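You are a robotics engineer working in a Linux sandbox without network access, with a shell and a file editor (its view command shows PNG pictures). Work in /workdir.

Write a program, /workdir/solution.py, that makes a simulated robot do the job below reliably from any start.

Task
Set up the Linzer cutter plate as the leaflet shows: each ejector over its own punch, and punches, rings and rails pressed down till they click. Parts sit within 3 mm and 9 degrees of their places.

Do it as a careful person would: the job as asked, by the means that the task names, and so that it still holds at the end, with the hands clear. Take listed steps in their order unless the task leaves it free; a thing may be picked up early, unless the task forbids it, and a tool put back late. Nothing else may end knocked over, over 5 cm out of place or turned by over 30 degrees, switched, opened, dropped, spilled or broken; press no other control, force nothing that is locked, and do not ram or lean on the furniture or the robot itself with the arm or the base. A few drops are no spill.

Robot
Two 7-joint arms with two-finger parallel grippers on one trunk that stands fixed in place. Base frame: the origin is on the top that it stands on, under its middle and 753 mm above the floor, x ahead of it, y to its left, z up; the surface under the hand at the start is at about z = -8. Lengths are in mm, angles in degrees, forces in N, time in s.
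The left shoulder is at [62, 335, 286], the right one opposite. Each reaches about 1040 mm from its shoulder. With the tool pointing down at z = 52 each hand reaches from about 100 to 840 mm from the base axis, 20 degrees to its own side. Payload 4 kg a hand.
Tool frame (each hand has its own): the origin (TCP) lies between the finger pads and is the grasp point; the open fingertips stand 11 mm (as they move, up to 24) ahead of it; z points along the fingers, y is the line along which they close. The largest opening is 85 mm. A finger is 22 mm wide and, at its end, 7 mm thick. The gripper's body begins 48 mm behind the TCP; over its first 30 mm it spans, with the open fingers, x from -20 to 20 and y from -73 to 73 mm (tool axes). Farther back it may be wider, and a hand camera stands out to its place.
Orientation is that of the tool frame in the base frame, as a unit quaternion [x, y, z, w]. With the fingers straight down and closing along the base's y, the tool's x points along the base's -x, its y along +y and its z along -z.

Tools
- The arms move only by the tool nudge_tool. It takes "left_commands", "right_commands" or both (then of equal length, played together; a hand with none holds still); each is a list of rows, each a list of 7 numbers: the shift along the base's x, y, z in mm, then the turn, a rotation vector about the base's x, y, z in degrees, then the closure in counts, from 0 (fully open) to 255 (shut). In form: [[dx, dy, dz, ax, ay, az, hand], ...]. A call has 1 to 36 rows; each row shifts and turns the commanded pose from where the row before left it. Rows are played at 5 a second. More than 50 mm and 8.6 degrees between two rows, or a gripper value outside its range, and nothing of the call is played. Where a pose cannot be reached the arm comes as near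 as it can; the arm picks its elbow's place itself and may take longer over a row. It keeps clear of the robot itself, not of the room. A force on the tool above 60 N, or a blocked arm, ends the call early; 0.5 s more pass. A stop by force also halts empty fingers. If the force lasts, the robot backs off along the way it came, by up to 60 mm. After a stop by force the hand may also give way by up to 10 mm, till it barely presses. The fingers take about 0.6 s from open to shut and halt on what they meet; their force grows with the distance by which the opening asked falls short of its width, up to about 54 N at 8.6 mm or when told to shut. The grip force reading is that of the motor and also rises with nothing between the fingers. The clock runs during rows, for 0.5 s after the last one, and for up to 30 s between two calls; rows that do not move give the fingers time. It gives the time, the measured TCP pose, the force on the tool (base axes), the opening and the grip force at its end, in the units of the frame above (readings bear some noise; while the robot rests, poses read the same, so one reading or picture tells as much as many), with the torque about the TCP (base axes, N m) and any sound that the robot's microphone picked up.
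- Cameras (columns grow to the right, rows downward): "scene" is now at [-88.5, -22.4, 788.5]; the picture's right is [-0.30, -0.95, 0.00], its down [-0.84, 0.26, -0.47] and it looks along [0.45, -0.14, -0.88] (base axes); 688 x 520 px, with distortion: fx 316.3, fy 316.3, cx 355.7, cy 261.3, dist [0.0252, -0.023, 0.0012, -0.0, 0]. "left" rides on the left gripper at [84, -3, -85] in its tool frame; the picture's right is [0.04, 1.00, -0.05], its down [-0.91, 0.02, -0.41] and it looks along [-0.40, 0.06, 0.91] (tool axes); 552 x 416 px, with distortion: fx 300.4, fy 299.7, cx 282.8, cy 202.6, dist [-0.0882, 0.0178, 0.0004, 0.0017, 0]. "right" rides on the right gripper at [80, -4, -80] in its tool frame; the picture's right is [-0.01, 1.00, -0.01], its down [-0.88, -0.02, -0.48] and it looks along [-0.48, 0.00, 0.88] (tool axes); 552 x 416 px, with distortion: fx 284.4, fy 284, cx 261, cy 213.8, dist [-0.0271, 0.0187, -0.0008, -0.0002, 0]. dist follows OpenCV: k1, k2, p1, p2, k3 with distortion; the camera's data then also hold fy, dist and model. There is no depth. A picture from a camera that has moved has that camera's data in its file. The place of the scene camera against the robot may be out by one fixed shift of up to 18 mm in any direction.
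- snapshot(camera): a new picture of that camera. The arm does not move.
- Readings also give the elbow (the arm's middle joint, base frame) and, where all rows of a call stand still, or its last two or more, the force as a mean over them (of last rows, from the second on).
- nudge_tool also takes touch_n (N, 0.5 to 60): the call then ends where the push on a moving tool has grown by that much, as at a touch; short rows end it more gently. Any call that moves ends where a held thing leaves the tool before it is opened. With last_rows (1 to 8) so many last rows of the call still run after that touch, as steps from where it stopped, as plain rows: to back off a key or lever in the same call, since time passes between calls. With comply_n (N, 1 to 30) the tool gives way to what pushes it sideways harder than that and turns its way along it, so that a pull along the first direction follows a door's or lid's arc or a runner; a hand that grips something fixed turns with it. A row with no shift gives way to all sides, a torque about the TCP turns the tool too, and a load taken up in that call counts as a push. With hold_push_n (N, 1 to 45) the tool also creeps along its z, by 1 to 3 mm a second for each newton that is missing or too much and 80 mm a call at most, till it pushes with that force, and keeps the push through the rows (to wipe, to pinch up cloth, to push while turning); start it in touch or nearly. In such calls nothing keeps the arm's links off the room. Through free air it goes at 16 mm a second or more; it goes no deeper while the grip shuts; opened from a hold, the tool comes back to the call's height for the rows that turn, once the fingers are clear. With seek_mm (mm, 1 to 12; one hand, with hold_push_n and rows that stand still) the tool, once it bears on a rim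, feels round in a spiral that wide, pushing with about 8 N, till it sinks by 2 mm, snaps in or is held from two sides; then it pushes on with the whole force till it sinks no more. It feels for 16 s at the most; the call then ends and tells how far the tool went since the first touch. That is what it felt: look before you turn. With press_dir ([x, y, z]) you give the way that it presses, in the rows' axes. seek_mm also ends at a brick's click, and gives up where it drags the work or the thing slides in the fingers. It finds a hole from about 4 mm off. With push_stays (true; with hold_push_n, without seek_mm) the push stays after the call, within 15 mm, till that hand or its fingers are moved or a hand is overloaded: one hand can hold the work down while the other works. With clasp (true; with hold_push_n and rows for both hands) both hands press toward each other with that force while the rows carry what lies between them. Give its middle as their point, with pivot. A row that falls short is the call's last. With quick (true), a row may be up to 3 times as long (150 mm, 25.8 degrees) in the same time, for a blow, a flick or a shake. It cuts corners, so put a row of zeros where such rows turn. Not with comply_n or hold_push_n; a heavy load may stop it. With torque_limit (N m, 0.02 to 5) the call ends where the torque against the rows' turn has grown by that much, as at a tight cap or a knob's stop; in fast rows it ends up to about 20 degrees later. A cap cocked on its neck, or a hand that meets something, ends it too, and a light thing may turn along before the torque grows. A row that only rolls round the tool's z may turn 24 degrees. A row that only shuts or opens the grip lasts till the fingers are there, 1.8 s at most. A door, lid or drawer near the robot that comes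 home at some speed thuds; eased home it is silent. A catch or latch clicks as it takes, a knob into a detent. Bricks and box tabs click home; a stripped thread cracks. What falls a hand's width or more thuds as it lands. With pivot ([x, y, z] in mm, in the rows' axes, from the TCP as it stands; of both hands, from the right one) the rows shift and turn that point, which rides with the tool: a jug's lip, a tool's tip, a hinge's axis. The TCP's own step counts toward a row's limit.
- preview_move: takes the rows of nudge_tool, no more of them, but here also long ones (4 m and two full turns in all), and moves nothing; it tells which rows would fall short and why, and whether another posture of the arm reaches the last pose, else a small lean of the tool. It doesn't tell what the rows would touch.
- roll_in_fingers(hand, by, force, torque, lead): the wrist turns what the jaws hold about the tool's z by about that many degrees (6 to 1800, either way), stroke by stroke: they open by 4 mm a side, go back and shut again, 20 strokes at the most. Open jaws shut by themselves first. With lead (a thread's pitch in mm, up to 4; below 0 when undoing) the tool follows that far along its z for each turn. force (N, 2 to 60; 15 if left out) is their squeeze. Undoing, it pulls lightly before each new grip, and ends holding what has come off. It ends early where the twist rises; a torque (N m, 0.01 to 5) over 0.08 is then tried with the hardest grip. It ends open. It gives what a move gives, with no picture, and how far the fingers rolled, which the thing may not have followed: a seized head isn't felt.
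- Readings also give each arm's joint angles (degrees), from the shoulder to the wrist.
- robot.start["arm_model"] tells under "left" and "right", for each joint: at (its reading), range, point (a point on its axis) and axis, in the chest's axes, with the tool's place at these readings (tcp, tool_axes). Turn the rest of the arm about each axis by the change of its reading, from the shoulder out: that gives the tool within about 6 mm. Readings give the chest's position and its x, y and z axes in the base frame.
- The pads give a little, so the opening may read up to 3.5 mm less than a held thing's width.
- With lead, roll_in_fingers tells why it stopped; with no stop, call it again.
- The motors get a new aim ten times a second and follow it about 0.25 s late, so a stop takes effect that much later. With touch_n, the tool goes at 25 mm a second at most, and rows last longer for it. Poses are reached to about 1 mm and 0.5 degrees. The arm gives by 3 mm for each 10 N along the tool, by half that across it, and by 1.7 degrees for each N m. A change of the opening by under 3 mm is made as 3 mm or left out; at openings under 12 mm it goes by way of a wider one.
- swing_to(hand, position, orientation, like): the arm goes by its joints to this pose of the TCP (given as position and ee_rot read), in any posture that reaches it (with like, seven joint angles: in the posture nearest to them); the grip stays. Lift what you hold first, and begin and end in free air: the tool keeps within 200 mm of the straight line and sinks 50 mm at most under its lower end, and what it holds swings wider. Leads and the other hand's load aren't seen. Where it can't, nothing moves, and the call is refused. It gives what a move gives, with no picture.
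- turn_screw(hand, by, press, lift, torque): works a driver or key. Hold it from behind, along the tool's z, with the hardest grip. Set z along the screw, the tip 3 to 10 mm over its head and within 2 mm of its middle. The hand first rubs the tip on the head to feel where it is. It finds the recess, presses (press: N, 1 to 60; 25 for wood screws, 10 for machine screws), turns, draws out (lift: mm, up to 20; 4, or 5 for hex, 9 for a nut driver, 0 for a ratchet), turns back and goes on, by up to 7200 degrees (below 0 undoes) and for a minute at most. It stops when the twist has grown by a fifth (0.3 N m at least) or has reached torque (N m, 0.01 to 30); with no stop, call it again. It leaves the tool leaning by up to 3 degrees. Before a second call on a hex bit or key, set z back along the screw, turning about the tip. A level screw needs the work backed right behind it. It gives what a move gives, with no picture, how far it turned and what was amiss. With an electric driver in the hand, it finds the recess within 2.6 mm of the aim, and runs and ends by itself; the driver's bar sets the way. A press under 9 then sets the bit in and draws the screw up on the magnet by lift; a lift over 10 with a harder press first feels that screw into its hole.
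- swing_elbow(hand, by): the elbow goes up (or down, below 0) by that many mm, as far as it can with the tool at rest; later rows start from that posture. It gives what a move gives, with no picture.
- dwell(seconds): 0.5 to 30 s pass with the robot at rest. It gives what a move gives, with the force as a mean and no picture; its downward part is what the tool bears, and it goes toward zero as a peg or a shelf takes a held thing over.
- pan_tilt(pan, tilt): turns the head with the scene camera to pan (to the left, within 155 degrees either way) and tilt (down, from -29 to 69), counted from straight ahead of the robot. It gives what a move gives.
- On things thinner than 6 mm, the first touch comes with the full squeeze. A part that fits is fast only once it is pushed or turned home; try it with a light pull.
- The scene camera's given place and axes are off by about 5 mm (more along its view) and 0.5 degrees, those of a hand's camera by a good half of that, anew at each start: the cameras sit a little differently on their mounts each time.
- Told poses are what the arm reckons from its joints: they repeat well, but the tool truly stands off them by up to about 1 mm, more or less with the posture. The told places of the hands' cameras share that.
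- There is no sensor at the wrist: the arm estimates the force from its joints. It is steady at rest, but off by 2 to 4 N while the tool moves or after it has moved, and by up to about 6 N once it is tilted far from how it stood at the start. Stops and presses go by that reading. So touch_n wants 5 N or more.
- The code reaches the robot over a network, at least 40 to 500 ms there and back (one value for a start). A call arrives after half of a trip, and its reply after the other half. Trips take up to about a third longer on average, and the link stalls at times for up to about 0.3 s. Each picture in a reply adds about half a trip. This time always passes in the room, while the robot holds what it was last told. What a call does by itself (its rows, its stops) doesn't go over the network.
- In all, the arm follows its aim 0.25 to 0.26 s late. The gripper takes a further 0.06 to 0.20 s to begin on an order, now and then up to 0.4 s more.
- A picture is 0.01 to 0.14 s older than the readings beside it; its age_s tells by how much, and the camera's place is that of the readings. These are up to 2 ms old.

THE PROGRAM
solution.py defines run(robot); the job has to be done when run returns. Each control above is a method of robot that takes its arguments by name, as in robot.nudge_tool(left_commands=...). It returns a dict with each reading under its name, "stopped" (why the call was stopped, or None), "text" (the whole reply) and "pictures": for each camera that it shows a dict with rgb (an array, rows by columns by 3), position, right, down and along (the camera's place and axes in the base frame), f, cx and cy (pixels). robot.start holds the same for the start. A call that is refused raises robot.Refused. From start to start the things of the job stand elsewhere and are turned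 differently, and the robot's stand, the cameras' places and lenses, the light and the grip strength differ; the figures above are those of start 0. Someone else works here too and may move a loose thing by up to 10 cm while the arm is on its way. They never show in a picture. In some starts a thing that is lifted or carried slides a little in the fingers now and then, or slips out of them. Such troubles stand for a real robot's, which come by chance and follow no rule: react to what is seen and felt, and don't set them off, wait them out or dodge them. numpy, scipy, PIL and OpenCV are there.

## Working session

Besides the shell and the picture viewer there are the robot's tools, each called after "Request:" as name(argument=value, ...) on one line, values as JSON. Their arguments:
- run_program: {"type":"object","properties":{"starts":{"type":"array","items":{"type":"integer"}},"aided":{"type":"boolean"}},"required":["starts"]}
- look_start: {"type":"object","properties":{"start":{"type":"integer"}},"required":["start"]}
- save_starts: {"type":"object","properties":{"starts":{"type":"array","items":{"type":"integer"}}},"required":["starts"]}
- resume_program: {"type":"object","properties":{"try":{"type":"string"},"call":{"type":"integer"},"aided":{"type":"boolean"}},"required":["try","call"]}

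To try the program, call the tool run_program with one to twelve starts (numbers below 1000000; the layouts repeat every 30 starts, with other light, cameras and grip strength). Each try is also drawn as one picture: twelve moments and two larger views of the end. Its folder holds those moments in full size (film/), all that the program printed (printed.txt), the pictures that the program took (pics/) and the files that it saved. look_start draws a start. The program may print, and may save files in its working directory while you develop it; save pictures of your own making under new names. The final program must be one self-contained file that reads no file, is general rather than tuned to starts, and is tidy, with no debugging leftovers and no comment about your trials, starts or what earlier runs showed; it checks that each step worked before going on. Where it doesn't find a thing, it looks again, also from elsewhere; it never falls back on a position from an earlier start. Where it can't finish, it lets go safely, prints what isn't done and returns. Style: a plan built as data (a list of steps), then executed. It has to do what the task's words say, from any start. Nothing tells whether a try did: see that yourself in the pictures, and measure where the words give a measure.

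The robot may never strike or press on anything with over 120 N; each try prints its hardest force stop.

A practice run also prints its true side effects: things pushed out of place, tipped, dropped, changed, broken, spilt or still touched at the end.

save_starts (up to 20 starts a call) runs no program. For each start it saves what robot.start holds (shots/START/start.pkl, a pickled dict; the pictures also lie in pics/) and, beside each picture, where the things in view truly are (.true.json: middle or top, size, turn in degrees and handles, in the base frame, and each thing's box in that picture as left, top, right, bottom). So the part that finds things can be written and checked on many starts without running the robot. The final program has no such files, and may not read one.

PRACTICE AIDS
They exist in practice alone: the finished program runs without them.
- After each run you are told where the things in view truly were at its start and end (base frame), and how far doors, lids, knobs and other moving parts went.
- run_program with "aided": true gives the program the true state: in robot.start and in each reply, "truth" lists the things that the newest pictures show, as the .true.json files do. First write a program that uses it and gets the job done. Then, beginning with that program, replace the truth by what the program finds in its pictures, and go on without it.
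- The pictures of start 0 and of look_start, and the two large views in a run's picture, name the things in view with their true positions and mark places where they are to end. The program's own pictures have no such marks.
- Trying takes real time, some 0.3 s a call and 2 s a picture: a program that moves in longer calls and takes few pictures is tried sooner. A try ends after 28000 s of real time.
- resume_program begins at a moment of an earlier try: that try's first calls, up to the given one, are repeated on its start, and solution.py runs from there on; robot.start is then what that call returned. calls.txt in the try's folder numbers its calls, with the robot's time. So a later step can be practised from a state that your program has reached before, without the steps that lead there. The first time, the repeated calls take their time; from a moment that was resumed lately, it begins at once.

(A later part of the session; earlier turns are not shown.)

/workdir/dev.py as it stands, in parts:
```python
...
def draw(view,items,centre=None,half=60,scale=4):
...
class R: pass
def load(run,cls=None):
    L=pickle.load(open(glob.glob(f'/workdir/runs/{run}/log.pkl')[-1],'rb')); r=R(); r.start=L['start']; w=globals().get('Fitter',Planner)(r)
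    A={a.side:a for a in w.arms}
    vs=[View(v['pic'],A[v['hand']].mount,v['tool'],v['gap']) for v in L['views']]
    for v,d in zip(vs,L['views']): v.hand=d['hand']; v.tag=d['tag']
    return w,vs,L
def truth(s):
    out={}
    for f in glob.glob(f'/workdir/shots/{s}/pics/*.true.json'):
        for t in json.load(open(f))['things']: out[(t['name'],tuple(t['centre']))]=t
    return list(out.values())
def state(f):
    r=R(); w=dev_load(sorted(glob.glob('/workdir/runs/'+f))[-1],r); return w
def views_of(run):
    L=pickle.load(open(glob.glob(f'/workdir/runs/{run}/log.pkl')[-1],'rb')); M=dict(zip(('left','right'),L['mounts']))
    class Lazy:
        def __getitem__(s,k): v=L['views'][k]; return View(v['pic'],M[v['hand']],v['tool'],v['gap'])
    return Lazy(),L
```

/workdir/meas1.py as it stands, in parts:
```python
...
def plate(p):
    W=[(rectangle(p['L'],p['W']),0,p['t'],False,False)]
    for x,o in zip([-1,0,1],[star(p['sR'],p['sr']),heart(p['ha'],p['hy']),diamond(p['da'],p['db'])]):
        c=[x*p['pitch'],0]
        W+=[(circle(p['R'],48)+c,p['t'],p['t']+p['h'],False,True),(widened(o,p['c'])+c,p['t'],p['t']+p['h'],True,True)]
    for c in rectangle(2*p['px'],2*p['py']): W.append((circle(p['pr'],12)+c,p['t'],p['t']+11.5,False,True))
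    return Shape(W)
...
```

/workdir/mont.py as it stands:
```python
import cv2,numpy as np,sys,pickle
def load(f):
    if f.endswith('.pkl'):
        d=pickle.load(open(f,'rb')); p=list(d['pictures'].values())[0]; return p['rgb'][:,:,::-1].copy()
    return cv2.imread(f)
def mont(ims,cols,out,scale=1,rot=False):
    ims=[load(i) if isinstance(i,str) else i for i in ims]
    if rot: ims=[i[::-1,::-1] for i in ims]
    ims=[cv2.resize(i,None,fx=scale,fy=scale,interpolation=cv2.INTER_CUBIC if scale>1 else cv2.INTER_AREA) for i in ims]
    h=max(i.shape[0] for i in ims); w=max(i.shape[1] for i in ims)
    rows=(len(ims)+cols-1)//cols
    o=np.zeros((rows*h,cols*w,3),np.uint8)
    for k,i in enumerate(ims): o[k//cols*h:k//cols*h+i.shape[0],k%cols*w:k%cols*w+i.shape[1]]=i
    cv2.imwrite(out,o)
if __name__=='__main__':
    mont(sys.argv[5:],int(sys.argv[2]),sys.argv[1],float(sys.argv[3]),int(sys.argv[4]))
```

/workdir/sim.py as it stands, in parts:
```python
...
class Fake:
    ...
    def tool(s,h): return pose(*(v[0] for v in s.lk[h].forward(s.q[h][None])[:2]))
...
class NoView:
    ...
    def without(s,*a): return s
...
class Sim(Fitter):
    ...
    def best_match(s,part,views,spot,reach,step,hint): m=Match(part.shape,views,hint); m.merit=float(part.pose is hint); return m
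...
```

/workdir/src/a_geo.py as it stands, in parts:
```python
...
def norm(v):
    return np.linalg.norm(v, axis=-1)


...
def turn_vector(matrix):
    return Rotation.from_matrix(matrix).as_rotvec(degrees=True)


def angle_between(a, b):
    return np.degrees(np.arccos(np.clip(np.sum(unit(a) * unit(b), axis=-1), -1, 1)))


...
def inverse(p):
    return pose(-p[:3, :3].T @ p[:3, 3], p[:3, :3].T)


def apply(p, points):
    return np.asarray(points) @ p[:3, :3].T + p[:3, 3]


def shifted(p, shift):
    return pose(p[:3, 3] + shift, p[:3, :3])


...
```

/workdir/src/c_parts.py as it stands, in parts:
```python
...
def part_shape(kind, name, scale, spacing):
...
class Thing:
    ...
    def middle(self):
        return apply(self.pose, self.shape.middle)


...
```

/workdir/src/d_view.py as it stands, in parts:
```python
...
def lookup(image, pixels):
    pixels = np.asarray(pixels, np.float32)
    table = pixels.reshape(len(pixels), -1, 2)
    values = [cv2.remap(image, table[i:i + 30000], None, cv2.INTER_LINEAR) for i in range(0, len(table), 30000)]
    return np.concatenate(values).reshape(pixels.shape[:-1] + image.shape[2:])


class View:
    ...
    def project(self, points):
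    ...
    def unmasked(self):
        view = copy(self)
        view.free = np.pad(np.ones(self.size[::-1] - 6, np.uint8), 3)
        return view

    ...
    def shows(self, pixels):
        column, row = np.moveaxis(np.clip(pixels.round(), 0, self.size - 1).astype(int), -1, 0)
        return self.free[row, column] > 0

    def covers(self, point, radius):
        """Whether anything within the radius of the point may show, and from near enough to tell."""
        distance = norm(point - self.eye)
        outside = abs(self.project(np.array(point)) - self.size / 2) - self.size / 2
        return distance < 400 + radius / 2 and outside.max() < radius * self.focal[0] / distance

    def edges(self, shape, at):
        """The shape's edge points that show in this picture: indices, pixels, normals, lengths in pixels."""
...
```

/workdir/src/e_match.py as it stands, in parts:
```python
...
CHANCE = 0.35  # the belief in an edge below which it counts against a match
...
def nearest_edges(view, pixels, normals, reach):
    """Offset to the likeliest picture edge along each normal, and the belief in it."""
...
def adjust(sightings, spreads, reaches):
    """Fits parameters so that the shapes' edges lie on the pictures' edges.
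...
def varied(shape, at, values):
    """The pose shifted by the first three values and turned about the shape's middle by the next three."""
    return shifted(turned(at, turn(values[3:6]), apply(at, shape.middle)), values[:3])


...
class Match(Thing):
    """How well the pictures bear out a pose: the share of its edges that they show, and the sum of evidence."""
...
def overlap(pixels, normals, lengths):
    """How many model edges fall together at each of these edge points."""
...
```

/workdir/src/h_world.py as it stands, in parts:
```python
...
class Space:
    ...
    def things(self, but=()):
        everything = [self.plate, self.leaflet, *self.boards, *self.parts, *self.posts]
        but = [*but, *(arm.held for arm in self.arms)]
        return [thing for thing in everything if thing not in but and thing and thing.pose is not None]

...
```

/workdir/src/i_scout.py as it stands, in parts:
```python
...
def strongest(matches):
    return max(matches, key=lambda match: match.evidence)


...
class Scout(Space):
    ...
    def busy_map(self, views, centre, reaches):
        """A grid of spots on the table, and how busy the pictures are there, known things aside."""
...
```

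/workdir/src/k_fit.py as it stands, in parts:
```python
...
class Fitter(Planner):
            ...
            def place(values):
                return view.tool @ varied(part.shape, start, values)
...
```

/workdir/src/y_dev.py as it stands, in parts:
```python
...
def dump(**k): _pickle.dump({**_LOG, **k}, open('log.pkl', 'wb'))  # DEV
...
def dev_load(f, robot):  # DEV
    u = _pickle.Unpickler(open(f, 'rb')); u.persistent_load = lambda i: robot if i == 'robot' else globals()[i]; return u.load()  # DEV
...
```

```bash
cd /workdir && cat > b1.py <<'E'
exec(open('dev.py').read())
log=lambda *a:None
run=sys.argv[1]; k=int(run.split('start')[1])%30
V,L=views_of(run); r=R(); w=dev_load(sorted(glob.glob(f'runs/{run}/state*'))[0],r); views=[V[i] for i in range(14)]
T=[(t['name'],np.array(t['centre'])) for kk in (k,k+30) if kk<40 for t in truth(kk) if t['name'].endswith(' punch')]
P=[p for p in w.parts if p.kind=='punch']
for p in P:
    if p.pose is not None and p.name not in dict(T): T.append((p.name,p.middle))
    p.pose=None; p.mishaps=0
spots,busy=w.busy_map(views,[335,w.plate.middle[1]],[240,540])
peaks = ndimage.gaussian_filter(busy, 2) - ndimage.percentile_filter(busy, 25, 25)
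tops = (peaks == ndimage.maximum_filter(peaks, 7)) & (peaks > 0.012)
places=spots[tops][np.argsort(-peaks[tops])][:12]
clear=[v.without(w.things(w.boards),[w.plate]) for v in views]; out=[]
for i,pl in enumerate(places):
    for p in P:
        m=w.best_match(p,clear,pl,28,2); d,name=min((norm(c-m.middle),n) for n,c in T)
        out.append((i,p.name,name if d<30 else '',m.pose,[j for j,v in enumerate(views) if v.covers([*pl,w.floor+20],p.shape.radius+28)]))
pickle.dump(out,open(f'v/b_{run}.pkl','wb'))
E
time (ls -d runs/01[689]* runs/020* | sed 's/runs.//' | timeout 570 xargs -P2 -n1 python3 b1.py); ls v/b_* | wc -l
```

```text
16
real	1m44.607s
user	3m21.242s
sys	0m2.949s
```

```bash
cd /workdir && cat > b2.py <<'E'
exec(open('dev.py').read())
rows=[]
def feats(p,vs,at):
    found=np.zeros(2); ln=np.zeros(2)+1e-6; full=0; steel=[]
    for v in vs:
        i,px,n,l=v.edges(p.shape,at)
        if len(i)<3: continue
        o,t=nearest_edges(v,px,n,1.5); l=l/overlap(px,n,l); ax=(p.shape.along[i,2]>0.5).astype(int)
        found+=np.bincount(ax,l*t*np.exp(-(o/1.5)**2),2); ln+=np.bincount(ax,l,2)
        pts=apply(at,p.shape.middle+(p.shape.points-p.shape.middle)*np.array([.3,.6,.8])[:,None,None]).reshape(-1,3); q=v.project(pts); q=q[v.shows(q)]
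        if len(q):
            c=lookup(v.colour,q)-np.median(v.colour[::8,::8],(0,1)); steel+=list((c[:,1]+c[:,2]<-0.12)&(c[:,0]>-0.6))
    return found.sum()/(ln.sum()+1),ln.sum(),found[0]/(ln[0]+1),ln[0],np.mean(steel) if steel else 0
for f in sorted(glob.glob('v/b_*.pkl')):
    run=f[4:-4]; V,L=views_of(run); w=dev_load(sorted(glob.glob(f'runs/{run}/state*'))[0],R()); P={p.name:p for p in w.parts if p.kind=='punch'}
    for p in P.values(): p.pose=None
    clear=[V[i].without(w.things(w.boards),[w.plate]) for i in range(14)]; best={}
    for i,name,true,at,js in pickle.load(open(f,'rb')):
        ft=feats(P[name],[clear[j] for j in js],at); mer=(ft[0]-CHANCE)*ft[1]**.25; key=true or i
        if key not in best or mer>best[key][0]: best[key]=(mer,run[-3:],name[:5],true[:5],*ft,*apply(at,P[name].shape.middle)[:2],angle_between(at[:3,2],Z),i)
    rows+=best.values()
    if sum(isinstance(k,str) for k in best)<3: print('missing',run,list(best))
pickle.dump(rows,open('v/rows.pkl','wb'))
fm=lambda r:' '.join(f'{x:.2f}'.rstrip('0') if isinstance(x,float) and abs(x)<5 else str(round(x)) if isinstance(x,float) else str(x) for x in r)
print('merit run name true share len rim rimlen steel x y tilt rank')
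Tt=[r for r in rows if r[3]]; print(len(Tt),'min steel',sorted(round(r[8],2) for r in Tt)[:10],'min rim',sorted(round(r[6],2) for r in Tt)[:10],'ranks',sorted(r[-1] for r in Tt)[-6:])
for r in sorted(Tt)[:10]: print(fm(r))
print('false')
for r in sorted([r for r in rows if not r[3]])[::-1][:14]: print(fm(r))
E
python3 b2.py
```

```text
merit run name true share len rim rimlen steel x y tilt rank
48 min steel [0.36, 0.44, 0.47, 0.51, 0.53, 0.54, 0.55, 0.6, 0.66, 0.67] min rim [0.48, 0.57, 0.57, 0.58, 0.6, 0.61, 0.63, 0.63, 0.64, 0.65] ranks [4, 4, 4, 5, 5, 6]
0.77 103 star  star  0.47 1523 0.57 825 0.47 357 247 1.7 1
0.98 t95 star  star  0.51 1271 0.61 604 0.36 449 295 1.83 6
1.02 103 heart heart 0.55 648 0.63 360 0.77 432 340 87 3
1.05 t95 diamo heart 0.59 378 0.58 169 0.71 487 459 92 4
1.12 t90 heart heart 0.59 477 0.48 222 0.97 271 79 93 4
1.24 t61 star  star  0.62 462 0.65 295 0.69 254 282 1.03 0
1.3 t90 star  star  0.67 269 0.72 215 0.91 329 233 3.16 1
1.37 108 star  star  0.63 572 0.66 359 0.71 219 75 1.47 0
1.38 t62 star  star  0.66 387 0.73 252 0.67 449 434 1.72 1
1.4 rt1 star  star  0.63 633 0.66 412 0.86 253 282 1.49 0
false
1.75 t91 heart  0.87 131 0.58 35 0. 498 -184 76 9
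1.7 t61 diamo  0.86 127 0.61 23 0. 505 142 90 11
1.29 t90 star   0.75 115 0. 19 0.76 256 -604 90 6
1.28 t91 diamo  0.76 96 0.47 26 0. 277 -396 62 6
1.22 101 diamo  0.78 62 0. 0.39 0 470 64 88 11
1.22 t91 diamo  0.68 188 0.53 64 1. 307 -554 98 1
1.18 t91 diamo  0.66 220 0.5 96 1. 305 -555 89 4
1.12 rt1 diamo  0.65 181 0.44 56 1. 306 -554 97 3
1.11 t82 diamo  0.65 187 0.46 62 1. 303 -458 96 2
1.06 t62 heart  0.75 51 0.54 10 0.83 573 -180 92 11
1.04 101 heart  0.62 235 0.35 83 1. 490 -142 28 7
1.01 t87 diamo  0.62 181 0.57 81 0.77 285 -835 89 4
0.98 t87 diamo  0.62 181 0.57 80 0.77 285 -835 89 2
0.98 t95 diamo  0.61 196 0.49 74 1. 290 -484 98 0
```

```bash
cd /workdir && cat > b3.py <<'E'
exec(open('b2.py').read().split('for f in sorted')[0])
for f in sorted(glob.glob('v/b_*.pkl')):
    run=f[4:-4]; V,L=views_of(run); w=dev_load(sorted(glob.glob(f'runs/{run}/state*'))[0],R()); P={p.name:p for p in w.parts if p.kind=='punch'}
    for p in P.values(): p.pose=None
    for n in L['notes']:
        if n['what']=='inspect' and n['name'] in P:
            vs=[V[n['n']-j].without(w.things(w.boards),[w.plate]) for j in (1,2)]; ft=feats(P[n['name']],vs,n['pose'])
            rows.append(((ft[2]-CHANCE)*ft[3]**.5,run[-3:],n['n'],n['name'][:5],*ft,*apply(n['pose'],[0,0,14])[:2],angle_between(n['pose'][:3,2],Z)))
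fm=lambda r:' '.join(f'{x:.2f}'.rstrip('0') if isinstance(x,float) and abs(x)<5 else str(round(x)) if isinstance(x,float) else str(x) for x in r)
print(len(rows))
for r in sorted(rows)[:32]: print(fm(r))
print(sorted(round(r[8],2) for r in rows if r[0]>3)[:8])
E
python3 b3.py
```

```text
126
-6 111 42 diamo 0.04 460 0.04 369 0. 176 -117 1.07
-6 106 47 diamo 0.07 481 0.06 388 0. 415 282 2.4
-4.2 t61 21 diamo 0.11 424 0.01 150 0. 474 179 90
-0.66 t90 35 heart 0.59 235 0.29 127 0. 251 -578 92
-0.64 t90 48 heart 0.6 231 0.29 120 0. 251 -578 92
-0.18 t90 29 heart 0.63 219 0.33 116 0. 251 -573 90
-0.12 t90 31 heart 0.53 222 0.34 112 0. 253 -584 90
0. t90 50 heart 0.61 238 0.35 130 0. 251 -569 91
0.04 t90 33 heart 0.62 228 0.35 122 0. 250 -570 89
0.08 t91 43 diamo 0.28 439 0.36 141 0.52 217 203 84
0.24 t90 46 heart 0.63 234 0.37 123 0. 250 -568 88
0.3 t90 44 heart 0.63 205 0.38 102 0. 253 -579 89
0.33 t90 38 heart 0.68 182 0.39 83 0. 253 -584 91
0.45 t90 41 heart 0.69 183 0.4 86 0. 253 -586 91
0.65 t90 26 heart 0.69 185 0.42 92 0. 253 -584 89
0.8 t90 24 heart 0.65 193 0.43 98 0. 254 -586 91
0.96 t90 22 heart 0.7 149 0.46 78 0. 255 -595 91
1.51 t90 52 diamo 0.79 70 0.68 22 0 236 -557 90
1.87 103 62 heart 0.44 585 0.45 354 0.64 442 334 91
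2.13 t87 35 heart 0.58 398 0.48 249 0.16 351 -269 92
2.52 111 57 heart 0.47 631 0.48 378 0.89 389 116 90
2.77 103 73 heart 0.46 575 0.5 355 0.73 442 333 91
2.83 103 67 heart 0.48 572 0.5 352 0.78 443 333 90
2.97 103 79 heart 0.48 577 0.51 356 0.74 442 333 90
3.68 111 20 star  0.56 961 0.53 418 0.83 201 184 90
3.9 t68 25 heart 0.6 588 0.56 333 0.78 414 44 90
3.94 111 16 star  0.59 1051 0.56 364 0.9 190 363 91
4.3 106 37 heart 0.6 331 0.62 260 0.02 350 56 16
4.46 t95 40 diamo 0.58 636 0.58 367 0.77 351 411 90
4.61 111 61 heart 0.55 548 0.57 432 0.77 201 214 2.06
4.88 111 30 heart 0.58 377 0.69 211 0.92 233 299 88
4.91 t87 43 heart 0.61 570 0.61 344 0.51 404 -65 89
[0.02, 0.14, 0.22, 0.23, 0.39, 0.41, 0.49, 0.49]
```

```bash
cd /workdir && grep -E "assign rail|inspect rail|grip rail" runs/020_start111/log.txt | head -12 | cut -c1-170 | sed 's/  */ /g'; cat > x1.py <<'E'
exec(open('dev.py').read())
run='020_start111'; V,L=views_of(run); w=dev_load(sorted(glob.glob(f'runs/{run}/state*'))[0],R())
rails=[p for p in w.parts if p.kind=='rail']; n=[n for n in L['notes'] if n['what']=='inspect' and n['name']=='rail']
ims=[draw(V[5],[(p.shape,p.pose) for p in rails+w.boards],None,60,1)]+[draw(V[n[k]['n']-1],[(rails[0].shape,n[k]['pose'])],None,60,1) for k in (2,)]
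cv2.imwrite('v/a.png',np.hstack(ims))
E
python3 x1.py
```

```text
[243 v14] assign rail [ 322. -404. 10.] 0.58 1.6 []
[258 v14] assign rail [314. 326. -0.] 0.53 1.1 [(0.51, 1.0)]
[1838 v131] grip rail tilt 91 hand over left cost 1.7 w 27.4 open 41.4 z [-0.02 0.01 -1. ] x [ 0.33 -0.95 -0.01] goal None
[1843 v131] grip rail tilt 91 hand over left cost 1.7 w 27.4 open 41.4 z [-0.02 0.01 -1. ] x [ 0.33 -0.95 -0.01] goal None
[1850 v133] inspect rail left {'rail': (0.81, 3.02)} moved [-0.54 0.19 1.57] [0.79, 0.83]
[1850 v133] grip rail tilt 89 hand over left cost 2.8 w 27.4 open 41.4 z [-0.02 -0.01 -1. ] x [ 0.32 -0.95 0. ] goal None
[1961 v139] inspect rail left {'rail': (0.42, 0.46)} moved [-1.17 -3.77 -1.04] [0.59, 0.25]
[1972 v142] assign rail [312. 321. 5.] 0.42 0.5 [(0.43, 0.5)]
[2016 v152] assign rail [438. 183. 14.] 0.65 1.9 [(0.63, 1.7)]
[2016 v152] grip rail tilt 80 hand over left cost 4.3 w 27.4 open 41.4 z [ 0.18 -0.01 -0.98] x [-0.02 1. -0.02] goal None
[2035 v154] inspect rail left {'rail': (0.48, 0.87)} moved [ 4.93 1.36 -14.63] [0.32, 0.66]
[2051 v156] inspect rail left {'rail': (0.48, 0.87)} moved [0.03 1.76 0.01] [0.31, 0.66]
```

View /workdir/v/a.png

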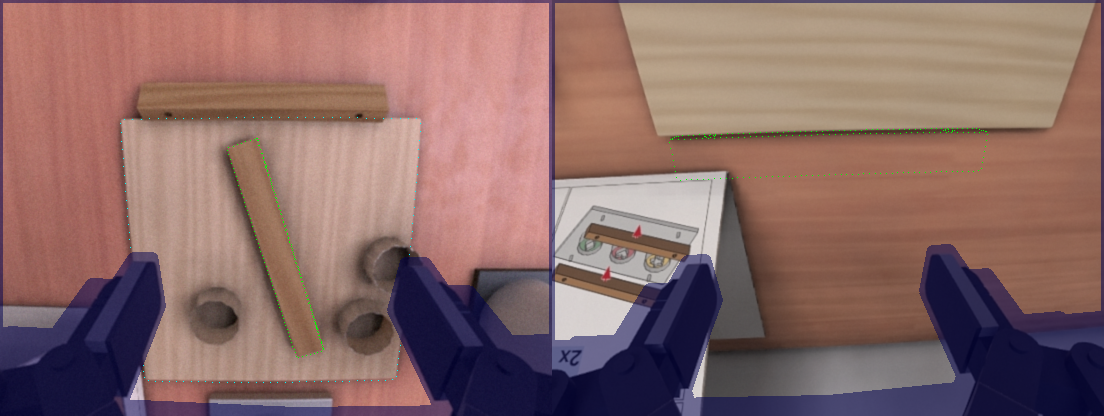

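```bash
cd /workdir && grep -B16 "does not stand" runs/020_start106/log.txt | grep -v -E "travel|plate" | cut -c1-200 | sed 's/  */ /g'; grep -c "NOT IN" runs/020*/log.txt | tr '\n' ' '; grep -B7 -A4 "pop" runs/020_start106/log.txt | grep -v -E "travel|plate" | cut -c1-200 | sed 's/  */ /g'
```

```text
[523 v28] hold heart punch 0.56 50 [0. 0.04 0.17] [0.02 0.54 0.24] gap 23.6
[523 v28] hold heart punch 0.71 87 [-2.48 0.11 3.47] [0.06 0.66 0.51] gap 23.6
[529 v28] above off [0.09 0.22 7.97] [0.27 0.04 0.24] F [-1. 0.3 -1.9] gap 23.6 click 1
[531 v28] reply right nudge_tool 5 {'touch_n': 7} 239.8 [358.2, 58.6, 49.3] F [-3.2, -0.7, 4.2] gap 23.6 []
[531 v28] lowered off [0.19 0.22 2.07] [ 0.31 -0.06 0.24] F [-3.2 -0.7 4.2] gap 23.6 click 1
[532 v29] hold heart punch 0.87 124 [ 0.06 -0.05 -0.02] [-0.64 0.78 -0.11] gap 23.6
[532 v29] hold heart punch 0.88 127 [ 0.34 -0.05 -0.32] [-0.81 0.97 -0.19] gap 23.6
[537 v30] seated? heart punch 0.45 [ 0.15 -0.63 1.34] [ 0.21 -0.51 -1.17] click 1 0.17465240862291867
[541 v31] seated? heart punch 0.37 [ 0.18 -0.1 2. ] [ 0.42 -0.69 -0.33] click 1 0.21400479353005192
[547 v32] seated? heart punch 0.32 [-0.14 0.17 2.44] [ 0.58 -0.57 0.33] click 1 0.23545116296188554
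[547 v32] TROUBLE the heart punch does not stand in its seat
runs/020_start101/log.txt:0 runs/020_start103/log.txt:0 runs/020_start106/log.txt:0 runs/020_start108/log.txt:0 runs/020_start111/log.txt:0 runs/020_start90/log.txt:0 runs/020_start91/log.txt:0 runs/020_start95/log.txt:0 [967 v76] touched ring [ 0.48 -0.57 0.63] [-0.7 1.2 3. ]
[970 v76] press 14 11 F [-0.6 1.1 11.3] drift [-0.7 0.5 0. ] 40.8 False
[973 v76] press 23 23 F [-1.7 1.1 23.3] drift [-0.6 0.6 -0.2] 41.6 False
[975 v76] press 31 30 F [ 0.5 1.3 28.5] drift [-0.7 0.2 -0.3] 41.6 False
[978 v76] press 37 39 F [-2.6 1.5 38.3] drift [-0.6 0.4 -0.2] 40.8 False
[980 v76] press 42 43 F [-2. 2. 42.3] drift [-0.7 0.4 -0.2] 40.8 False
[982 v76] press 46 46 F [-0.8 0.9 44.1] drift [-0.7 0.4 -0.2] 40.8 False
[986 v76] reply left nudge_tool 1 {} 679.6 [357.4, 145.1, 56.4] F [-0.3, 2.0, 6.9] gap 41.6 ['heard: pop, snap', 'stopped in row 1 (left hand): the held thing left the tool; the commanded pose is no
[992 v76] press 46 48 F [ 9.2 14.5 35. ] drift [ 0.8 7.7 -9. ] 43.2 True
[998 v76] reply left nudge_tool 3 {} 683.4 [356.0, 139.7, 57.7] F [1.9, 1.8, -1.2] gap 39.2 ['stopped in row 3 (left hand): the held thing left the tool; the commanded pose is now the measured one']
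[1008 v76] reply left nudge_tool 4 {'touch_n': 7} 690.8 [356.0, 138.6, 60.4] F [1.2, 0.4, 1.8] gap 38.8 ['stopped in row 4 (left hand): the force on the tool changed by as much as was asked; the com
```

```bash
cd /workdir && cat > hs.py <<'E'
import glob,re,numpy as np
np.set_printoptions(precision=1,suppress=True)
from collections import defaultdict
D=defaultdict(list)
for d in sorted(glob.glob('runs/01[689]*')+glob.glob('runs/02*')):
    Ls=open(d+'/log.txt').read().split('\n'); H=[(i,l) for i,l in enumerate(Ls) if '] hold ' in l]
    for (i,a),(j,b) in zip(H[::2],H[1::2]):
        name=re.search(r'hold ([a-z ]+)',a).group(1).strip(); f=lambda l:np.array([float(x) for x in re.findall(r'-?\d+\.?\d*',l.split(name)[1])])
        A,B=f(a),f(b); D[name].append(B[2:5]@[-.62,0,.78])
        if B[0]>A[0]+0.075 or abs(A[2:8]).max()>3.5:
            nxt=next((l for l in Ls[j:j+9] if 'lowered' in l),''); z=re.findall(r'off \[([^\]]*)\]',nxt); g=[l for l in Ls[:i] if '] grip' in l][-1]
            print(d[-3:],a.split(']')[0].split()[1],name,A[0],A[2:8],B[0],B[2:8],z[0].split()[-1] if z else '',re.search(r'tilt \d+ (\w+)',g).group(1))
for k,v in D.items(): print(k,len(v),np.percentile(v,[5,25,50,75,95]))
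E
python3 hs.py | sed 's/  */ /g'
```

```text
rt1 v23 heart punch 0.58 [-0.5 -0. -0. -0.3 1.4 0.4] 0.73 [-3.4 0.1 3.5 -0.8 0.6 0.6] stand
rt1 v37 diamond punch 0.71 [-0.2 -0. -0.1 -0.2 2.2 0.5] 0.83 [-0.8 -0. 0.2 -0.1 1.1 -0.9] 1.34 seat
rt8 v30 heart punch 0.27 [-0.5 0.1 -0.2 -0.1 1.9 -2. ] 0.5 [ -0.5 0.2 -1.1 -12.3 5.4 4.1] stand
rt8 v34 heart punch 0.41 [ 0.2 -0.5 0.2 0.1 -2.7 0.6] 0.83 [-2.6 0.3 -0.8 0.5 -1.3 0.9] 2.16 seat
rt8 v45 diamond punch 0.07 [-0.2 -0. -0.1 -0. 0.8 0.1] 0.43 [ 1.6 -0. -0.3 1.8 16.2 -6.9] stand
rt8 v73 diamond ejector 0.52 [ 1.9 -0.1 0.7 0.1 0. 1.4] 0.74 [-0.5 -0.4 4.8 0.6 -0.1 1.1] seat
t61 v38 heart punch 0.67 [ 0.1 0.4 0.1 -0.1 1.7 -1.8] 0.78 [-3. 0.6 4.4 0.8 -0.2 -2.3] stand
t61 v47 diamond punch 0.32 [ 0.7 0.1 0.2 0. -0.3 2.1] 0.87 [ 1.4 -0.2 2.4 1.1 0.4 0.5] stand
t61 v82 ring 0.59 [-1.5 -0.5 -0.9 0.2 1.3 -0.3] 0.85 [ 0.1 -0.6 -4.5 0.4 0.1 0.1] 1.22 seat
t68 v27 heart punch 0.47 [-0.2 0.2 -0.1 0.4 -0.4 0.7] 0.62 [-4.7 0.4 3.9 0.3 -0.9 1.8] stand
t68 v31 heart punch 0.71 [ 0.7 -0.1 0.3 0.3 2.6 -0.4] 0.82 [-0.7 -0.1 2.5 0.1 4.8 -0.9] 2.86 seat
t68 v80 rail 0.71 [-0. -0.3 -0.5 -0.2 -0.3 -0.1] 0.86 [-0.3 -0.2 -2. -0.2 0.6 0. ] hand
t62 v27 heart punch 0.79 [ 0.6 -0.5 0.3 -0.6 0.5 1.1] 0.88 [ 1.1 -0.4 -0. -1.7 0.8 2.1] stand
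t62 v31 heart punch 0.82 [-0. -0.3 0.1 -0.2 -0.4 -0.7] 0.9 [-2.5 -0.3 3.7 0.3 1.1 -0.3] 2.06 seat
t62 v101 rail 0.65 [ 0.3 0.6 -0. 0.9 -0.8 0.1] 0.85 [ 1.5 0.9 -2. 0.5 -1.4 0.1] 2.94 hand
t82 v23 heart punch 0.78 [-0. -0.1 0.3 -0.5 0.4 -0.7] 0.86 [-0.9 -0.1 1.3 -1. 0.5 -0.7] lay
t82 v31 heart punch 0.66 [-0.4 -0.3 0.1 0.5 0.2 0.2] 0.84 [-3.4 -0.4 3.2 0.8 -1. 0.2] 2.65 seat
t82 v40 diamond punch 0.72 [-0.2 0.1 -0.1 -0.7 1.1 0.3] 0.81 [-0.3 0.4 0.2 -0.6 0.2 1.7] stand
t87 v23 heart punch 0.73 [-0.1 0. 0. -0.2 1.6 -0.6] 0.84 [-4.4 -0. 4.8 -0.7 0.3 0.5] stand
t87 v27 heart punch 0.5 [-1.3 0.3 -0.4 0.2 0.2 0.7] 0.74 [-3.6 0.4 0.3 -0.3 -6.7 -0.7] 2.21 seat
t87 v37 heart punch 0.61 [-0.7 -0.2 -0.2 0.2 1.8 1.1] 0.72 [-2.1 -0.5 1.2 -2.6 0.6 2.8] stand
t87 v41 heart punch 0.75 [ 0.5 0.3 0.3 0. -1. 0.1] 0.88 [-1. 0.9 2.3 -0.2 -0.6 0.9] lay
t87 v63 star ejector 0.76 [-0.5 -0.1 -0. 0.2 0.1 -5.3] 0.79 [-0.9 -0.2 0.4 0.1 -0.4 -6.7] 0.72 seat
t87 v95 ring 0.14 [-0.2 -0.1 -0. 0.1 -0.3 -0.3] 0.82 [-0.9 0.4 -6.2 0.2 -0.9 0.4] 1.07 seat
101 v18 star punch 0.6 [-0.5 -0.1 -0.1 -0.5 0.2 -1.1] 0.72 [-3.4 -0.2 2.6 -0.6 -0.8 -0.4] 3.21 seat
101 v26 heart punch 0.71 [ 0.2 -0.3 0.2 0.4 0.2 -1.4] 0.81 [-1.9 -0.4 4.2 -0.2 -0.1 -1.6] 3.81 seat
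101 v27 heart punch 0.59 [ 0.2 -0.1 0.1 0.5 2. -0.8] 0.67 [-2.9 0.6 3.9 0.5 2.1 0.9] seat
101 v32 diamond punch 0.74 [-0.1 0. 0. 0.1 -0.1 -0.3] 0.88 [-1. -0. 2.7 0. 7.4 -0.7] lay
101 v41 diamond punch 0.56 [ 0.1 -0. 0. -0.1 0.7 0.2] 0.69 [-4.3 -0.1 4.1 -0.2 -1.6 -0.1] seat
103 v85 heart punch 0.7 [-0.7 0.3 -0.1 0. -0.3 0. ] 0.8 [-3.2 0.4 3.5 -0.3 1. -0. ] 1.56 seat
103 v95 diamond punch 0.72 [ 0.1 -0.1 -0.2 -0.4 2.4 0.7] 0.85 [-0.4 -0.4 -0.1 -0.1 0.1 -1.1] 1.37 seat
103 v96 diamond punch 0.6 [ 0. -0.1 0.1 0.1 0.3 -0.8] 0.71 [-1.1 -0.2 1. 0.3 -0.9 -1.7] seat
106 v28 heart punch 0.56 [0. 0. 0.2 0. 0.5 0.2] 0.71 [-2.5 0.1 3.5 0.1 0.7 0.5] 2.07 seat
106 v39 heart punch 0.57 [-0.3 0.3 -0.1 0.6 -3.5 -1.5] 0.86 [-3.5 0.7 2.3 0.7 -7.6 -1.4] 2.15 seat
106 v55 diamond punch 0.67 [ 0. 0.1 -0. -0. 0.1 0.1] 0.77 [-3.3 0.4 3.2 -0.2 -2.2 0.5] seat
106 v75 ring 0.67 [-1.3 0.1 -1.3 0.1 0.1 -0.4] 0.88 [-0.1 -0. -3.7 -0.1 -0.1 0.1] 0.59 seat
106 v96 rail 0.64 [ 0. 0. -0.1 -0. -1.2 0.1] 0.75 [ 3.8 0.4 -3.5 0.4 3.1 0.7] hand
106 v97 rail 0.54 [ 0.2 -0.2 -0. -0.5 0.2 -0.5] 0.87 [-2.1 0.6 1.1 -0.4 0.5 -1.8] 2.01 hand
108 v35 heart punch 0.6 [-0.7 0.2 -0.1 -0.1 -1.9 -0.7] 0.84 [-3.9 0.5 3.6 0.5 0.1 -0.9] seat
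108 v45 diamond punch 0.64 [-0.3 -0.2 -0.1 -0.1 0.7 0.1] 0.75 [-4.3 -0.1 3.7 -0.1 -1.5 -1.6] seat
108 v91 rail 0.59 [-0.4 -0. 0.2 0.1 -1.7 -0.1] 0.8 [ 1.1 -0.1 6. 0. 0.2 -0.3] 1.17 seat
111 v32 heart punch 0.76 [-0.6 -0.3 -0.1 -0. -0.9 -1. ] 0.88 [-3.5 -0.2 3.4 1. -3.2 -1.1] stand
111 v55 heart punch 0.72 [-0.2 -0.1 -0. -0.2 0.3 0.1] 0.8 [-5.7 -0. 6.1 -0.3 -3.1 1.2] lay
111 v77 diamond punch 0.76 [ 0.4 0. 0.2 0.2 -0.7 -0.7] 0.87 [ 0.7 -0.2 1.1 1.2 2.4 2.8] 1.74 seat
111 v78 diamond punch 0.7 [-0.1 -0.2 -0. 0. 0.1 -0.6] 0.82 [-4.5 -0.2 3.9 0.3 -3.5 -2.4] seat
111 v130 ring 0.72 [-0.5 0.1 -0.1 -0. -3.5 0.3] 0.89 [ 2.6 0.3 -4.3 -0. -3.8 0.2] 4.41 seat
t91 v30 heart punch 0.59 [-0.9 -0.6 -0.4 -0.5 -4.1 0.9] 0.82 [-3.3 -0.7 2.2 -0.3 -8.3 1.1] stand
t91 v40 heart punch 0.54 [-0.1 0.2 0.1 0.2 -0.1 -0.2] 0.8 [-4.5 0.3 4.3 0.6 1.3 -1.2] seat
t91 v50 diamond punch 0.57 [0.9 0.2 0.4 0.2 1.4 1.7] 0.86 [-0.2 -0.1 1.7 13.3 1.7 16.4] stand
t91 v55 diamond punch 0.61 [-0.1 -0.1 0. 0. 0.4 -0.8] 0.81 [-0.4 -0.3 -0.5 0.2 -7.4 -1.2] seat
t91 v118 rail 0.78 [ 0.2 -0.1 -0. -0.6 -0.8 -0.3] 0.89 [-1.2 -0.2 0.6 0. -0.3 -0.3] 0.69 hand
t95 v28 heart punch 0.75 [-0.4 0.2 0.1 0.4 -0.6 -0.3] 0.83 [-1.9 -0. 2.3 -0.1 0.4 -0.4] 1.47 seat
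t95 v29 heart punch 0.54 [-0.3 -0.1 -0. -0.1 0.7 0.2] 0.64 [-3. -0.5 3.5 -0.7 1.8 1. ] seat
t95 v34 diamond punch 0.65 [-0.5 0.6 -0.3 1. 2.4 -1.3] 0.76 [ 0.4 0.5 -1.8 2.9 3.6 -1.6] lay
t95 v38 diamond punch 0.39 [ 0.2 0.2 0.1 0.6 0.6 -2.2] 0.65 [ 0.3 0.3 0.4 12.1 1.1 0.2] lay
t95 v42 diamond punch 0.1 [-0.5 -0. -0.1 0.1 1.2 -0.2] 0.54 [ -2.1 0.1 -1.7 -20.1 3.8 11.1] stand
t95 v46 diamond punch 0.63 [-0.1 -0.1 -0.2 -0.4 2.7 0.9] 0.83 [-0.3 -0.2 -0.7 -0.3 0.8 -0.5] 1.51 seat
t95 v92 rail 0.6 [-0. 0.7 0.2 0.5 -1.1 -0.1] 0.68 [-4.6 0.9 -1.2 1.1 0.9 0.3] hand
star punch 26 [-1.2 -0.2 1.4 3.9 4.4]
heart punch 53 [-1. 0.9 2.5 4.7 6. ]
diamond punch 44 [-1.1 -0.4 0.4 1.4 5.8]
star ejector 15 [-0. 0.8 1.2 1.5 2. ]
heart ejector 15 [0.1 0.8 1.1 1.6 1.9]
diamond ejector 15 [-0. 0.4 1.3 1.5 3.2]
ring 59 [-2.9 -0.5 0.2 0.5 0.8]
rail 46 [-3. -0.4 0.3 1. 2.5]
```

```bash
cd /workdir && cat > x1.py <<'E'
exec(open('dev.py').read())
A=[];B=[]
for run,k in [('020_start106',28),('020_start91',40),('020_start101',18),('019_start87',27)]:
    V,L=views_of(run); w=state(run+'/state*'); n=[n for n in L['notes'] if n['n']==k and n['what']=='hold'][0]
    p=[p for p in w.parts if p.name==n['name']][0]; v=V[k-1]; c=apply(n['pose'],p.shape.middle)
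    v.rgb=np.uint8(np.clip(v.rgb*1.6,0,255)); u=v.unmasked()
    A+=[draw(u,[],c,52,3)]; B+=[draw(u,[(p.shape,v.tool@n['prior']),(p.shape,n['pose'])],c,52,3)]
cv2.imwrite('v/a.png',np.vstack([np.hstack(A),np.hstack(B)]))
E
python3 x1.py
```

```text
(no output)
```

View /workdir/v/a.png

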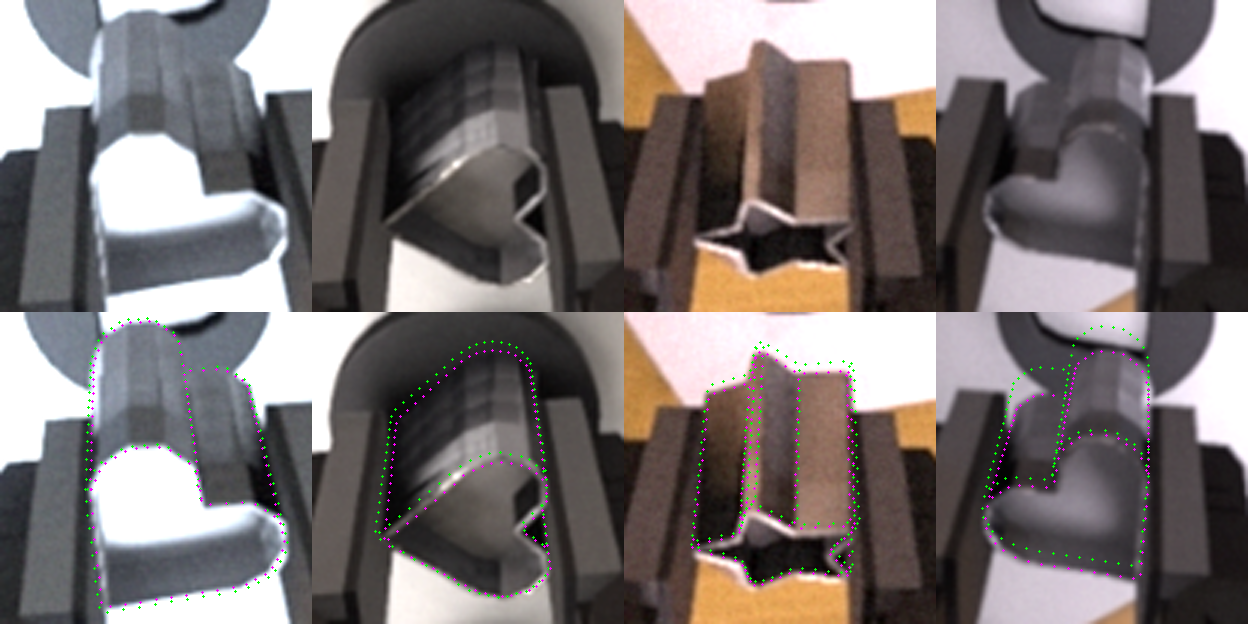

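```bash
cd /workdir && cat > x1.py <<'E'
exec(open('dev.py').read())
from collections import defaultdict
D=defaultdict(list)
for f in sorted(glob.glob('v/b_*.pkl')):
    run=f[4:-4]; V,L=views_of(run)
    last=-9
    for n in L['notes']:
        if n['what']=='hold' and 'punch' in n['name']:
            if n['n']==last+1: continue
            last=n['n']; v=V[n['n']-1]; fig=n['name'].split()[0]
            for top,allr in [(0,0),(.3,0),(.5,0),(.7,0),(.3,.2),(.5,.2),(.7,-.2)]:
                sh=part_shape('punch',fig,L['scale'],2.0); sh.points-=sh.face_a*(allr+top*np.clip((sh.points[:,2:]-sh.height)/4+1,0,1))
                ms=[]
                for t in (-3,0,3):
                    st=shifted(n['prior'],t*np.array([-.65,0,.76])); place=lambda x:v.tool@varied(sh,st,x)
                    ms.append(Match(sh,[v],place(adjust(lambda x:[(sh,v,place(x))],(2,.6,2,2,6,5),(6,4,2,1.5)))))
                m=strongest(ms); d=apply(inverse(v.tool),m.middle)-apply(n['prior'],sh.middle); D[fig,top,allr].append((m.share,d@[-.65,0,.76],d@[.76,0,.65],turn_vector((inverse(v.tool)@m.pose)[:3,:3]@n['prior'][:3,:3].T)[1]))
for k in sorted(D): a=np.array(D[k]); print(k,len(a),'share',a[:,0].mean().round(3),'sight',np.percentile(a[:,1],[10,50,90]),'cross',np.percentile(a[:,2],[10,50,90]),'tilt',np.percentile(a[:,3],[10,50,90]))
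E
python3 x1.py | sed 's/  */ /g'
```

```text
('diamond', 0, 0) 37 share 0.782 sight [-3.48 -0.09 1.6 ] cross [-0.66 -0.1 0.96] tilt [-0.13 1.13 3.25]
('diamond', 0.3, 0) 37 share 0.784 sight [-3.88 -1.66 2.41] cross [-0.72 -0.12 0.82] tilt [-1.26 1.33 3.73]
('diamond', 0.3, 0.2) 37 share 0.819 sight [-4.37 -3.08 3.03] cross [-1.19 -0.21 0.43] tilt [-2.18 0.55 4.5 ]
('diamond', 0.5, 0) 37 share 0.771 sight [-4.98 -3.22 0.83] cross [-0.8 -0.11 0.75] tilt [-1.87 1.6 3.58]
('diamond', 0.5, 0.2) 37 share 0.806 sight [-5.31 -3.13 2.59] cross [-1.1 -0.02 0.68] tilt [-3.32 0.55 5.98]
('diamond', 0.7, -0.2) 37 share 0.768 sight [-4.7 -3.08 1.24] cross [-0.8 -0.17 0.58] tilt [-1.24 1.35 3.32]
('diamond', 0.7, 0) 37 share 0.76 sight [-6.39 -3.93 0.63] cross [-0.85 -0.17 0.83] tilt [-1.73 1.5 3.99]
('heart', 0, 0) 44 share 0.794 sight [-0.74 2.4 4.18] cross [-0.84 -0.01 0.84] tilt [-2.35 0.62 2.44]
('heart', 0.3, 0) 44 share 0.802 sight [-1.73 1.89 3.2 ] cross [-0.96 -0.27 0.7 ] tilt [-1.87 -0. 2.77]
('heart', 0.3, 0.2) 44 share 0.845 sight [-3.04 -0.01 2.81] cross [-1.41 -0.25 0.6 ] tilt [-3.14 -0.1 3.74]
('heart', 0.5, 0) 44 share 0.802 sight [-1.51 0.74 2.69] cross [-0.92 -0.37 0.63] tilt [-2.21 0.2 2.6 ]
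('heart', 0.5, 0.2) 44 share 0.831 sight [-3.35 -0.41 2.81] cross [-1.26 -0.33 0.83] tilt [-2.93 0.05 3.73]
('heart', 0.7, -0.2) 44 share 0.799 sight [-2.02 1.5 2.86] cross [-0.84 -0.19 0.76] tilt [-2.86 0.25 3.02]
('heart', 0.7, 0) 44 share 0.795 sight [-2.69 -0.51 2.04] cross [-0.93 -0.31 0.68] tilt [-2.75 0.27 3.57]
('star', 0, 0) 18 share 0.706 sight [-1.69 1.25 2.85] cross [-0.69 -0.16 0.63] tilt [-1.59 -0.24 0.7 ]
('star', 0.3, 0) 18 share 0.71 sight [-3.06 -0.68 2.43] cross [-0.88 -0.22 0.46] tilt [-2.41 -1.06 1.64]
('star', 0.3, 0.2) 18 share 0.755 sight [-3.68 -1.64 2.65] cross [-1.1 -0.44 0.11] tilt [-4.21 -2.8 -0.75]
('star', 0.5, 0) 18 share 0.711 sight [-3.64 -1.72 0.73] cross [-1.02 -0.37 0.4 ] tilt [-2.49 -1.88 1.46]
('star', 0.5, 0.2) 18 share 0.737 sight [-3.69 -0.89 -0.05] cross [-1.26 -0.64 -0.08] tilt [-6.31 -3.48 -1.5 ]
('star', 0.7, -0.2) 18 share 0.713 sight [-3.42 -1.11 1.09] cross [-1.09 -0.42 0.34] tilt [-2.86 -2.17 1.13]
('star', 0.7, 0) 18 share 0.698 sight [-4.33 -3.05 1.23] cross [-0.99 -0.43 0.31] tilt [-3.06 -2.63 -0.16]
```

```bash
cd /workdir && grep -h -A1 "seek_mm" runs/0[12][089]*/log.txt | grep -v '^--' | sed 's/.*gap [0-9.]* \[/[/; s/.*sought off \(\[[^]]*\]\).*/\1/' | paste - - | sed 's/  */ /g' | cut -c1-200
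```

```text
['the right tool went since the first touch: [-0.7, 0.1, -2.5]']	[-0.6 0.62 1.85]
['the left tool went since the first touch: [0.6, 0.0, 0.0]']	[-0.03 -0.27 1.37]
['the right tool went since the first touch: [0.5, 0.4, 0.0]']	[0.69 0.96 2.6 ]
['the left tool went since the first touch: [-1.6, -1.0, 0.0]']	[-2.45 0.43 0.44]
['the left tool went since the first touch: [-0.4, -1.3, -24.4]', 'stopped in row 5 (left hand): it sank and bears again, or is held from two sides; the commanded pose is now th']	[ 0.37 -1.67 -0.03]
['the left tool went since the first touch: [0.9, 0.3, -22.3]', 'stopped in row 5 (left hand): it sank and bears again, or is held from two sides; the commanded pose is now th']	[ 0.71 -0.15 0.17]
['the left tool went since the first touch: [0.2, -1.1, -3.3]']	[ 0.06 -1.71 0.9 ]
['the left tool went since the first touch: [-5.0, 0.4, -3.6]']	[-5.87 1.18 0.21]
['the right tool went since the first touch: [-0.2, -1.2, -24.6]', 'stopped in row 5 (right hand): it sank and bears again, or is held from two sides; the commanded pose is now t']	[ 0.11 -0.53 0.17]
['the left tool went since the first touch: [-1.0, 0.4, -4.2]', 'heard: snap', 'stopped in row 5 (left hand): it sank and bears again, or is held from two sides; the commanded pose is now th']	[-0.58 
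['the right tool went since the first touch: [0.0, 0.1, -3.2]', 'heard: snap', 'stopped in row 5 (right hand): it sank and bears again, or is held from two sides; the commanded pose is now t']	[-0.09 
['the right tool went since the first touch: [2.2, 3.5, -2.2]']	[ 2.87 3.29 -1.44]
['the left tool went since the first touch: [1.3, -2.0, 0.0]']	[ 0.3 -2.25 1.51]
['the left tool went since the first touch: [-0.4, 1.0, -4.3]', 'heard: snap', 'stopped in row 5 (left hand): it sank and bears again, or is held from two sides; the commanded pose is now th']	[-0.33 
['the left tool went since the first touch: [2.5, -1.5, 0.1]']	[ 2.09 -2.69 1.95]
```

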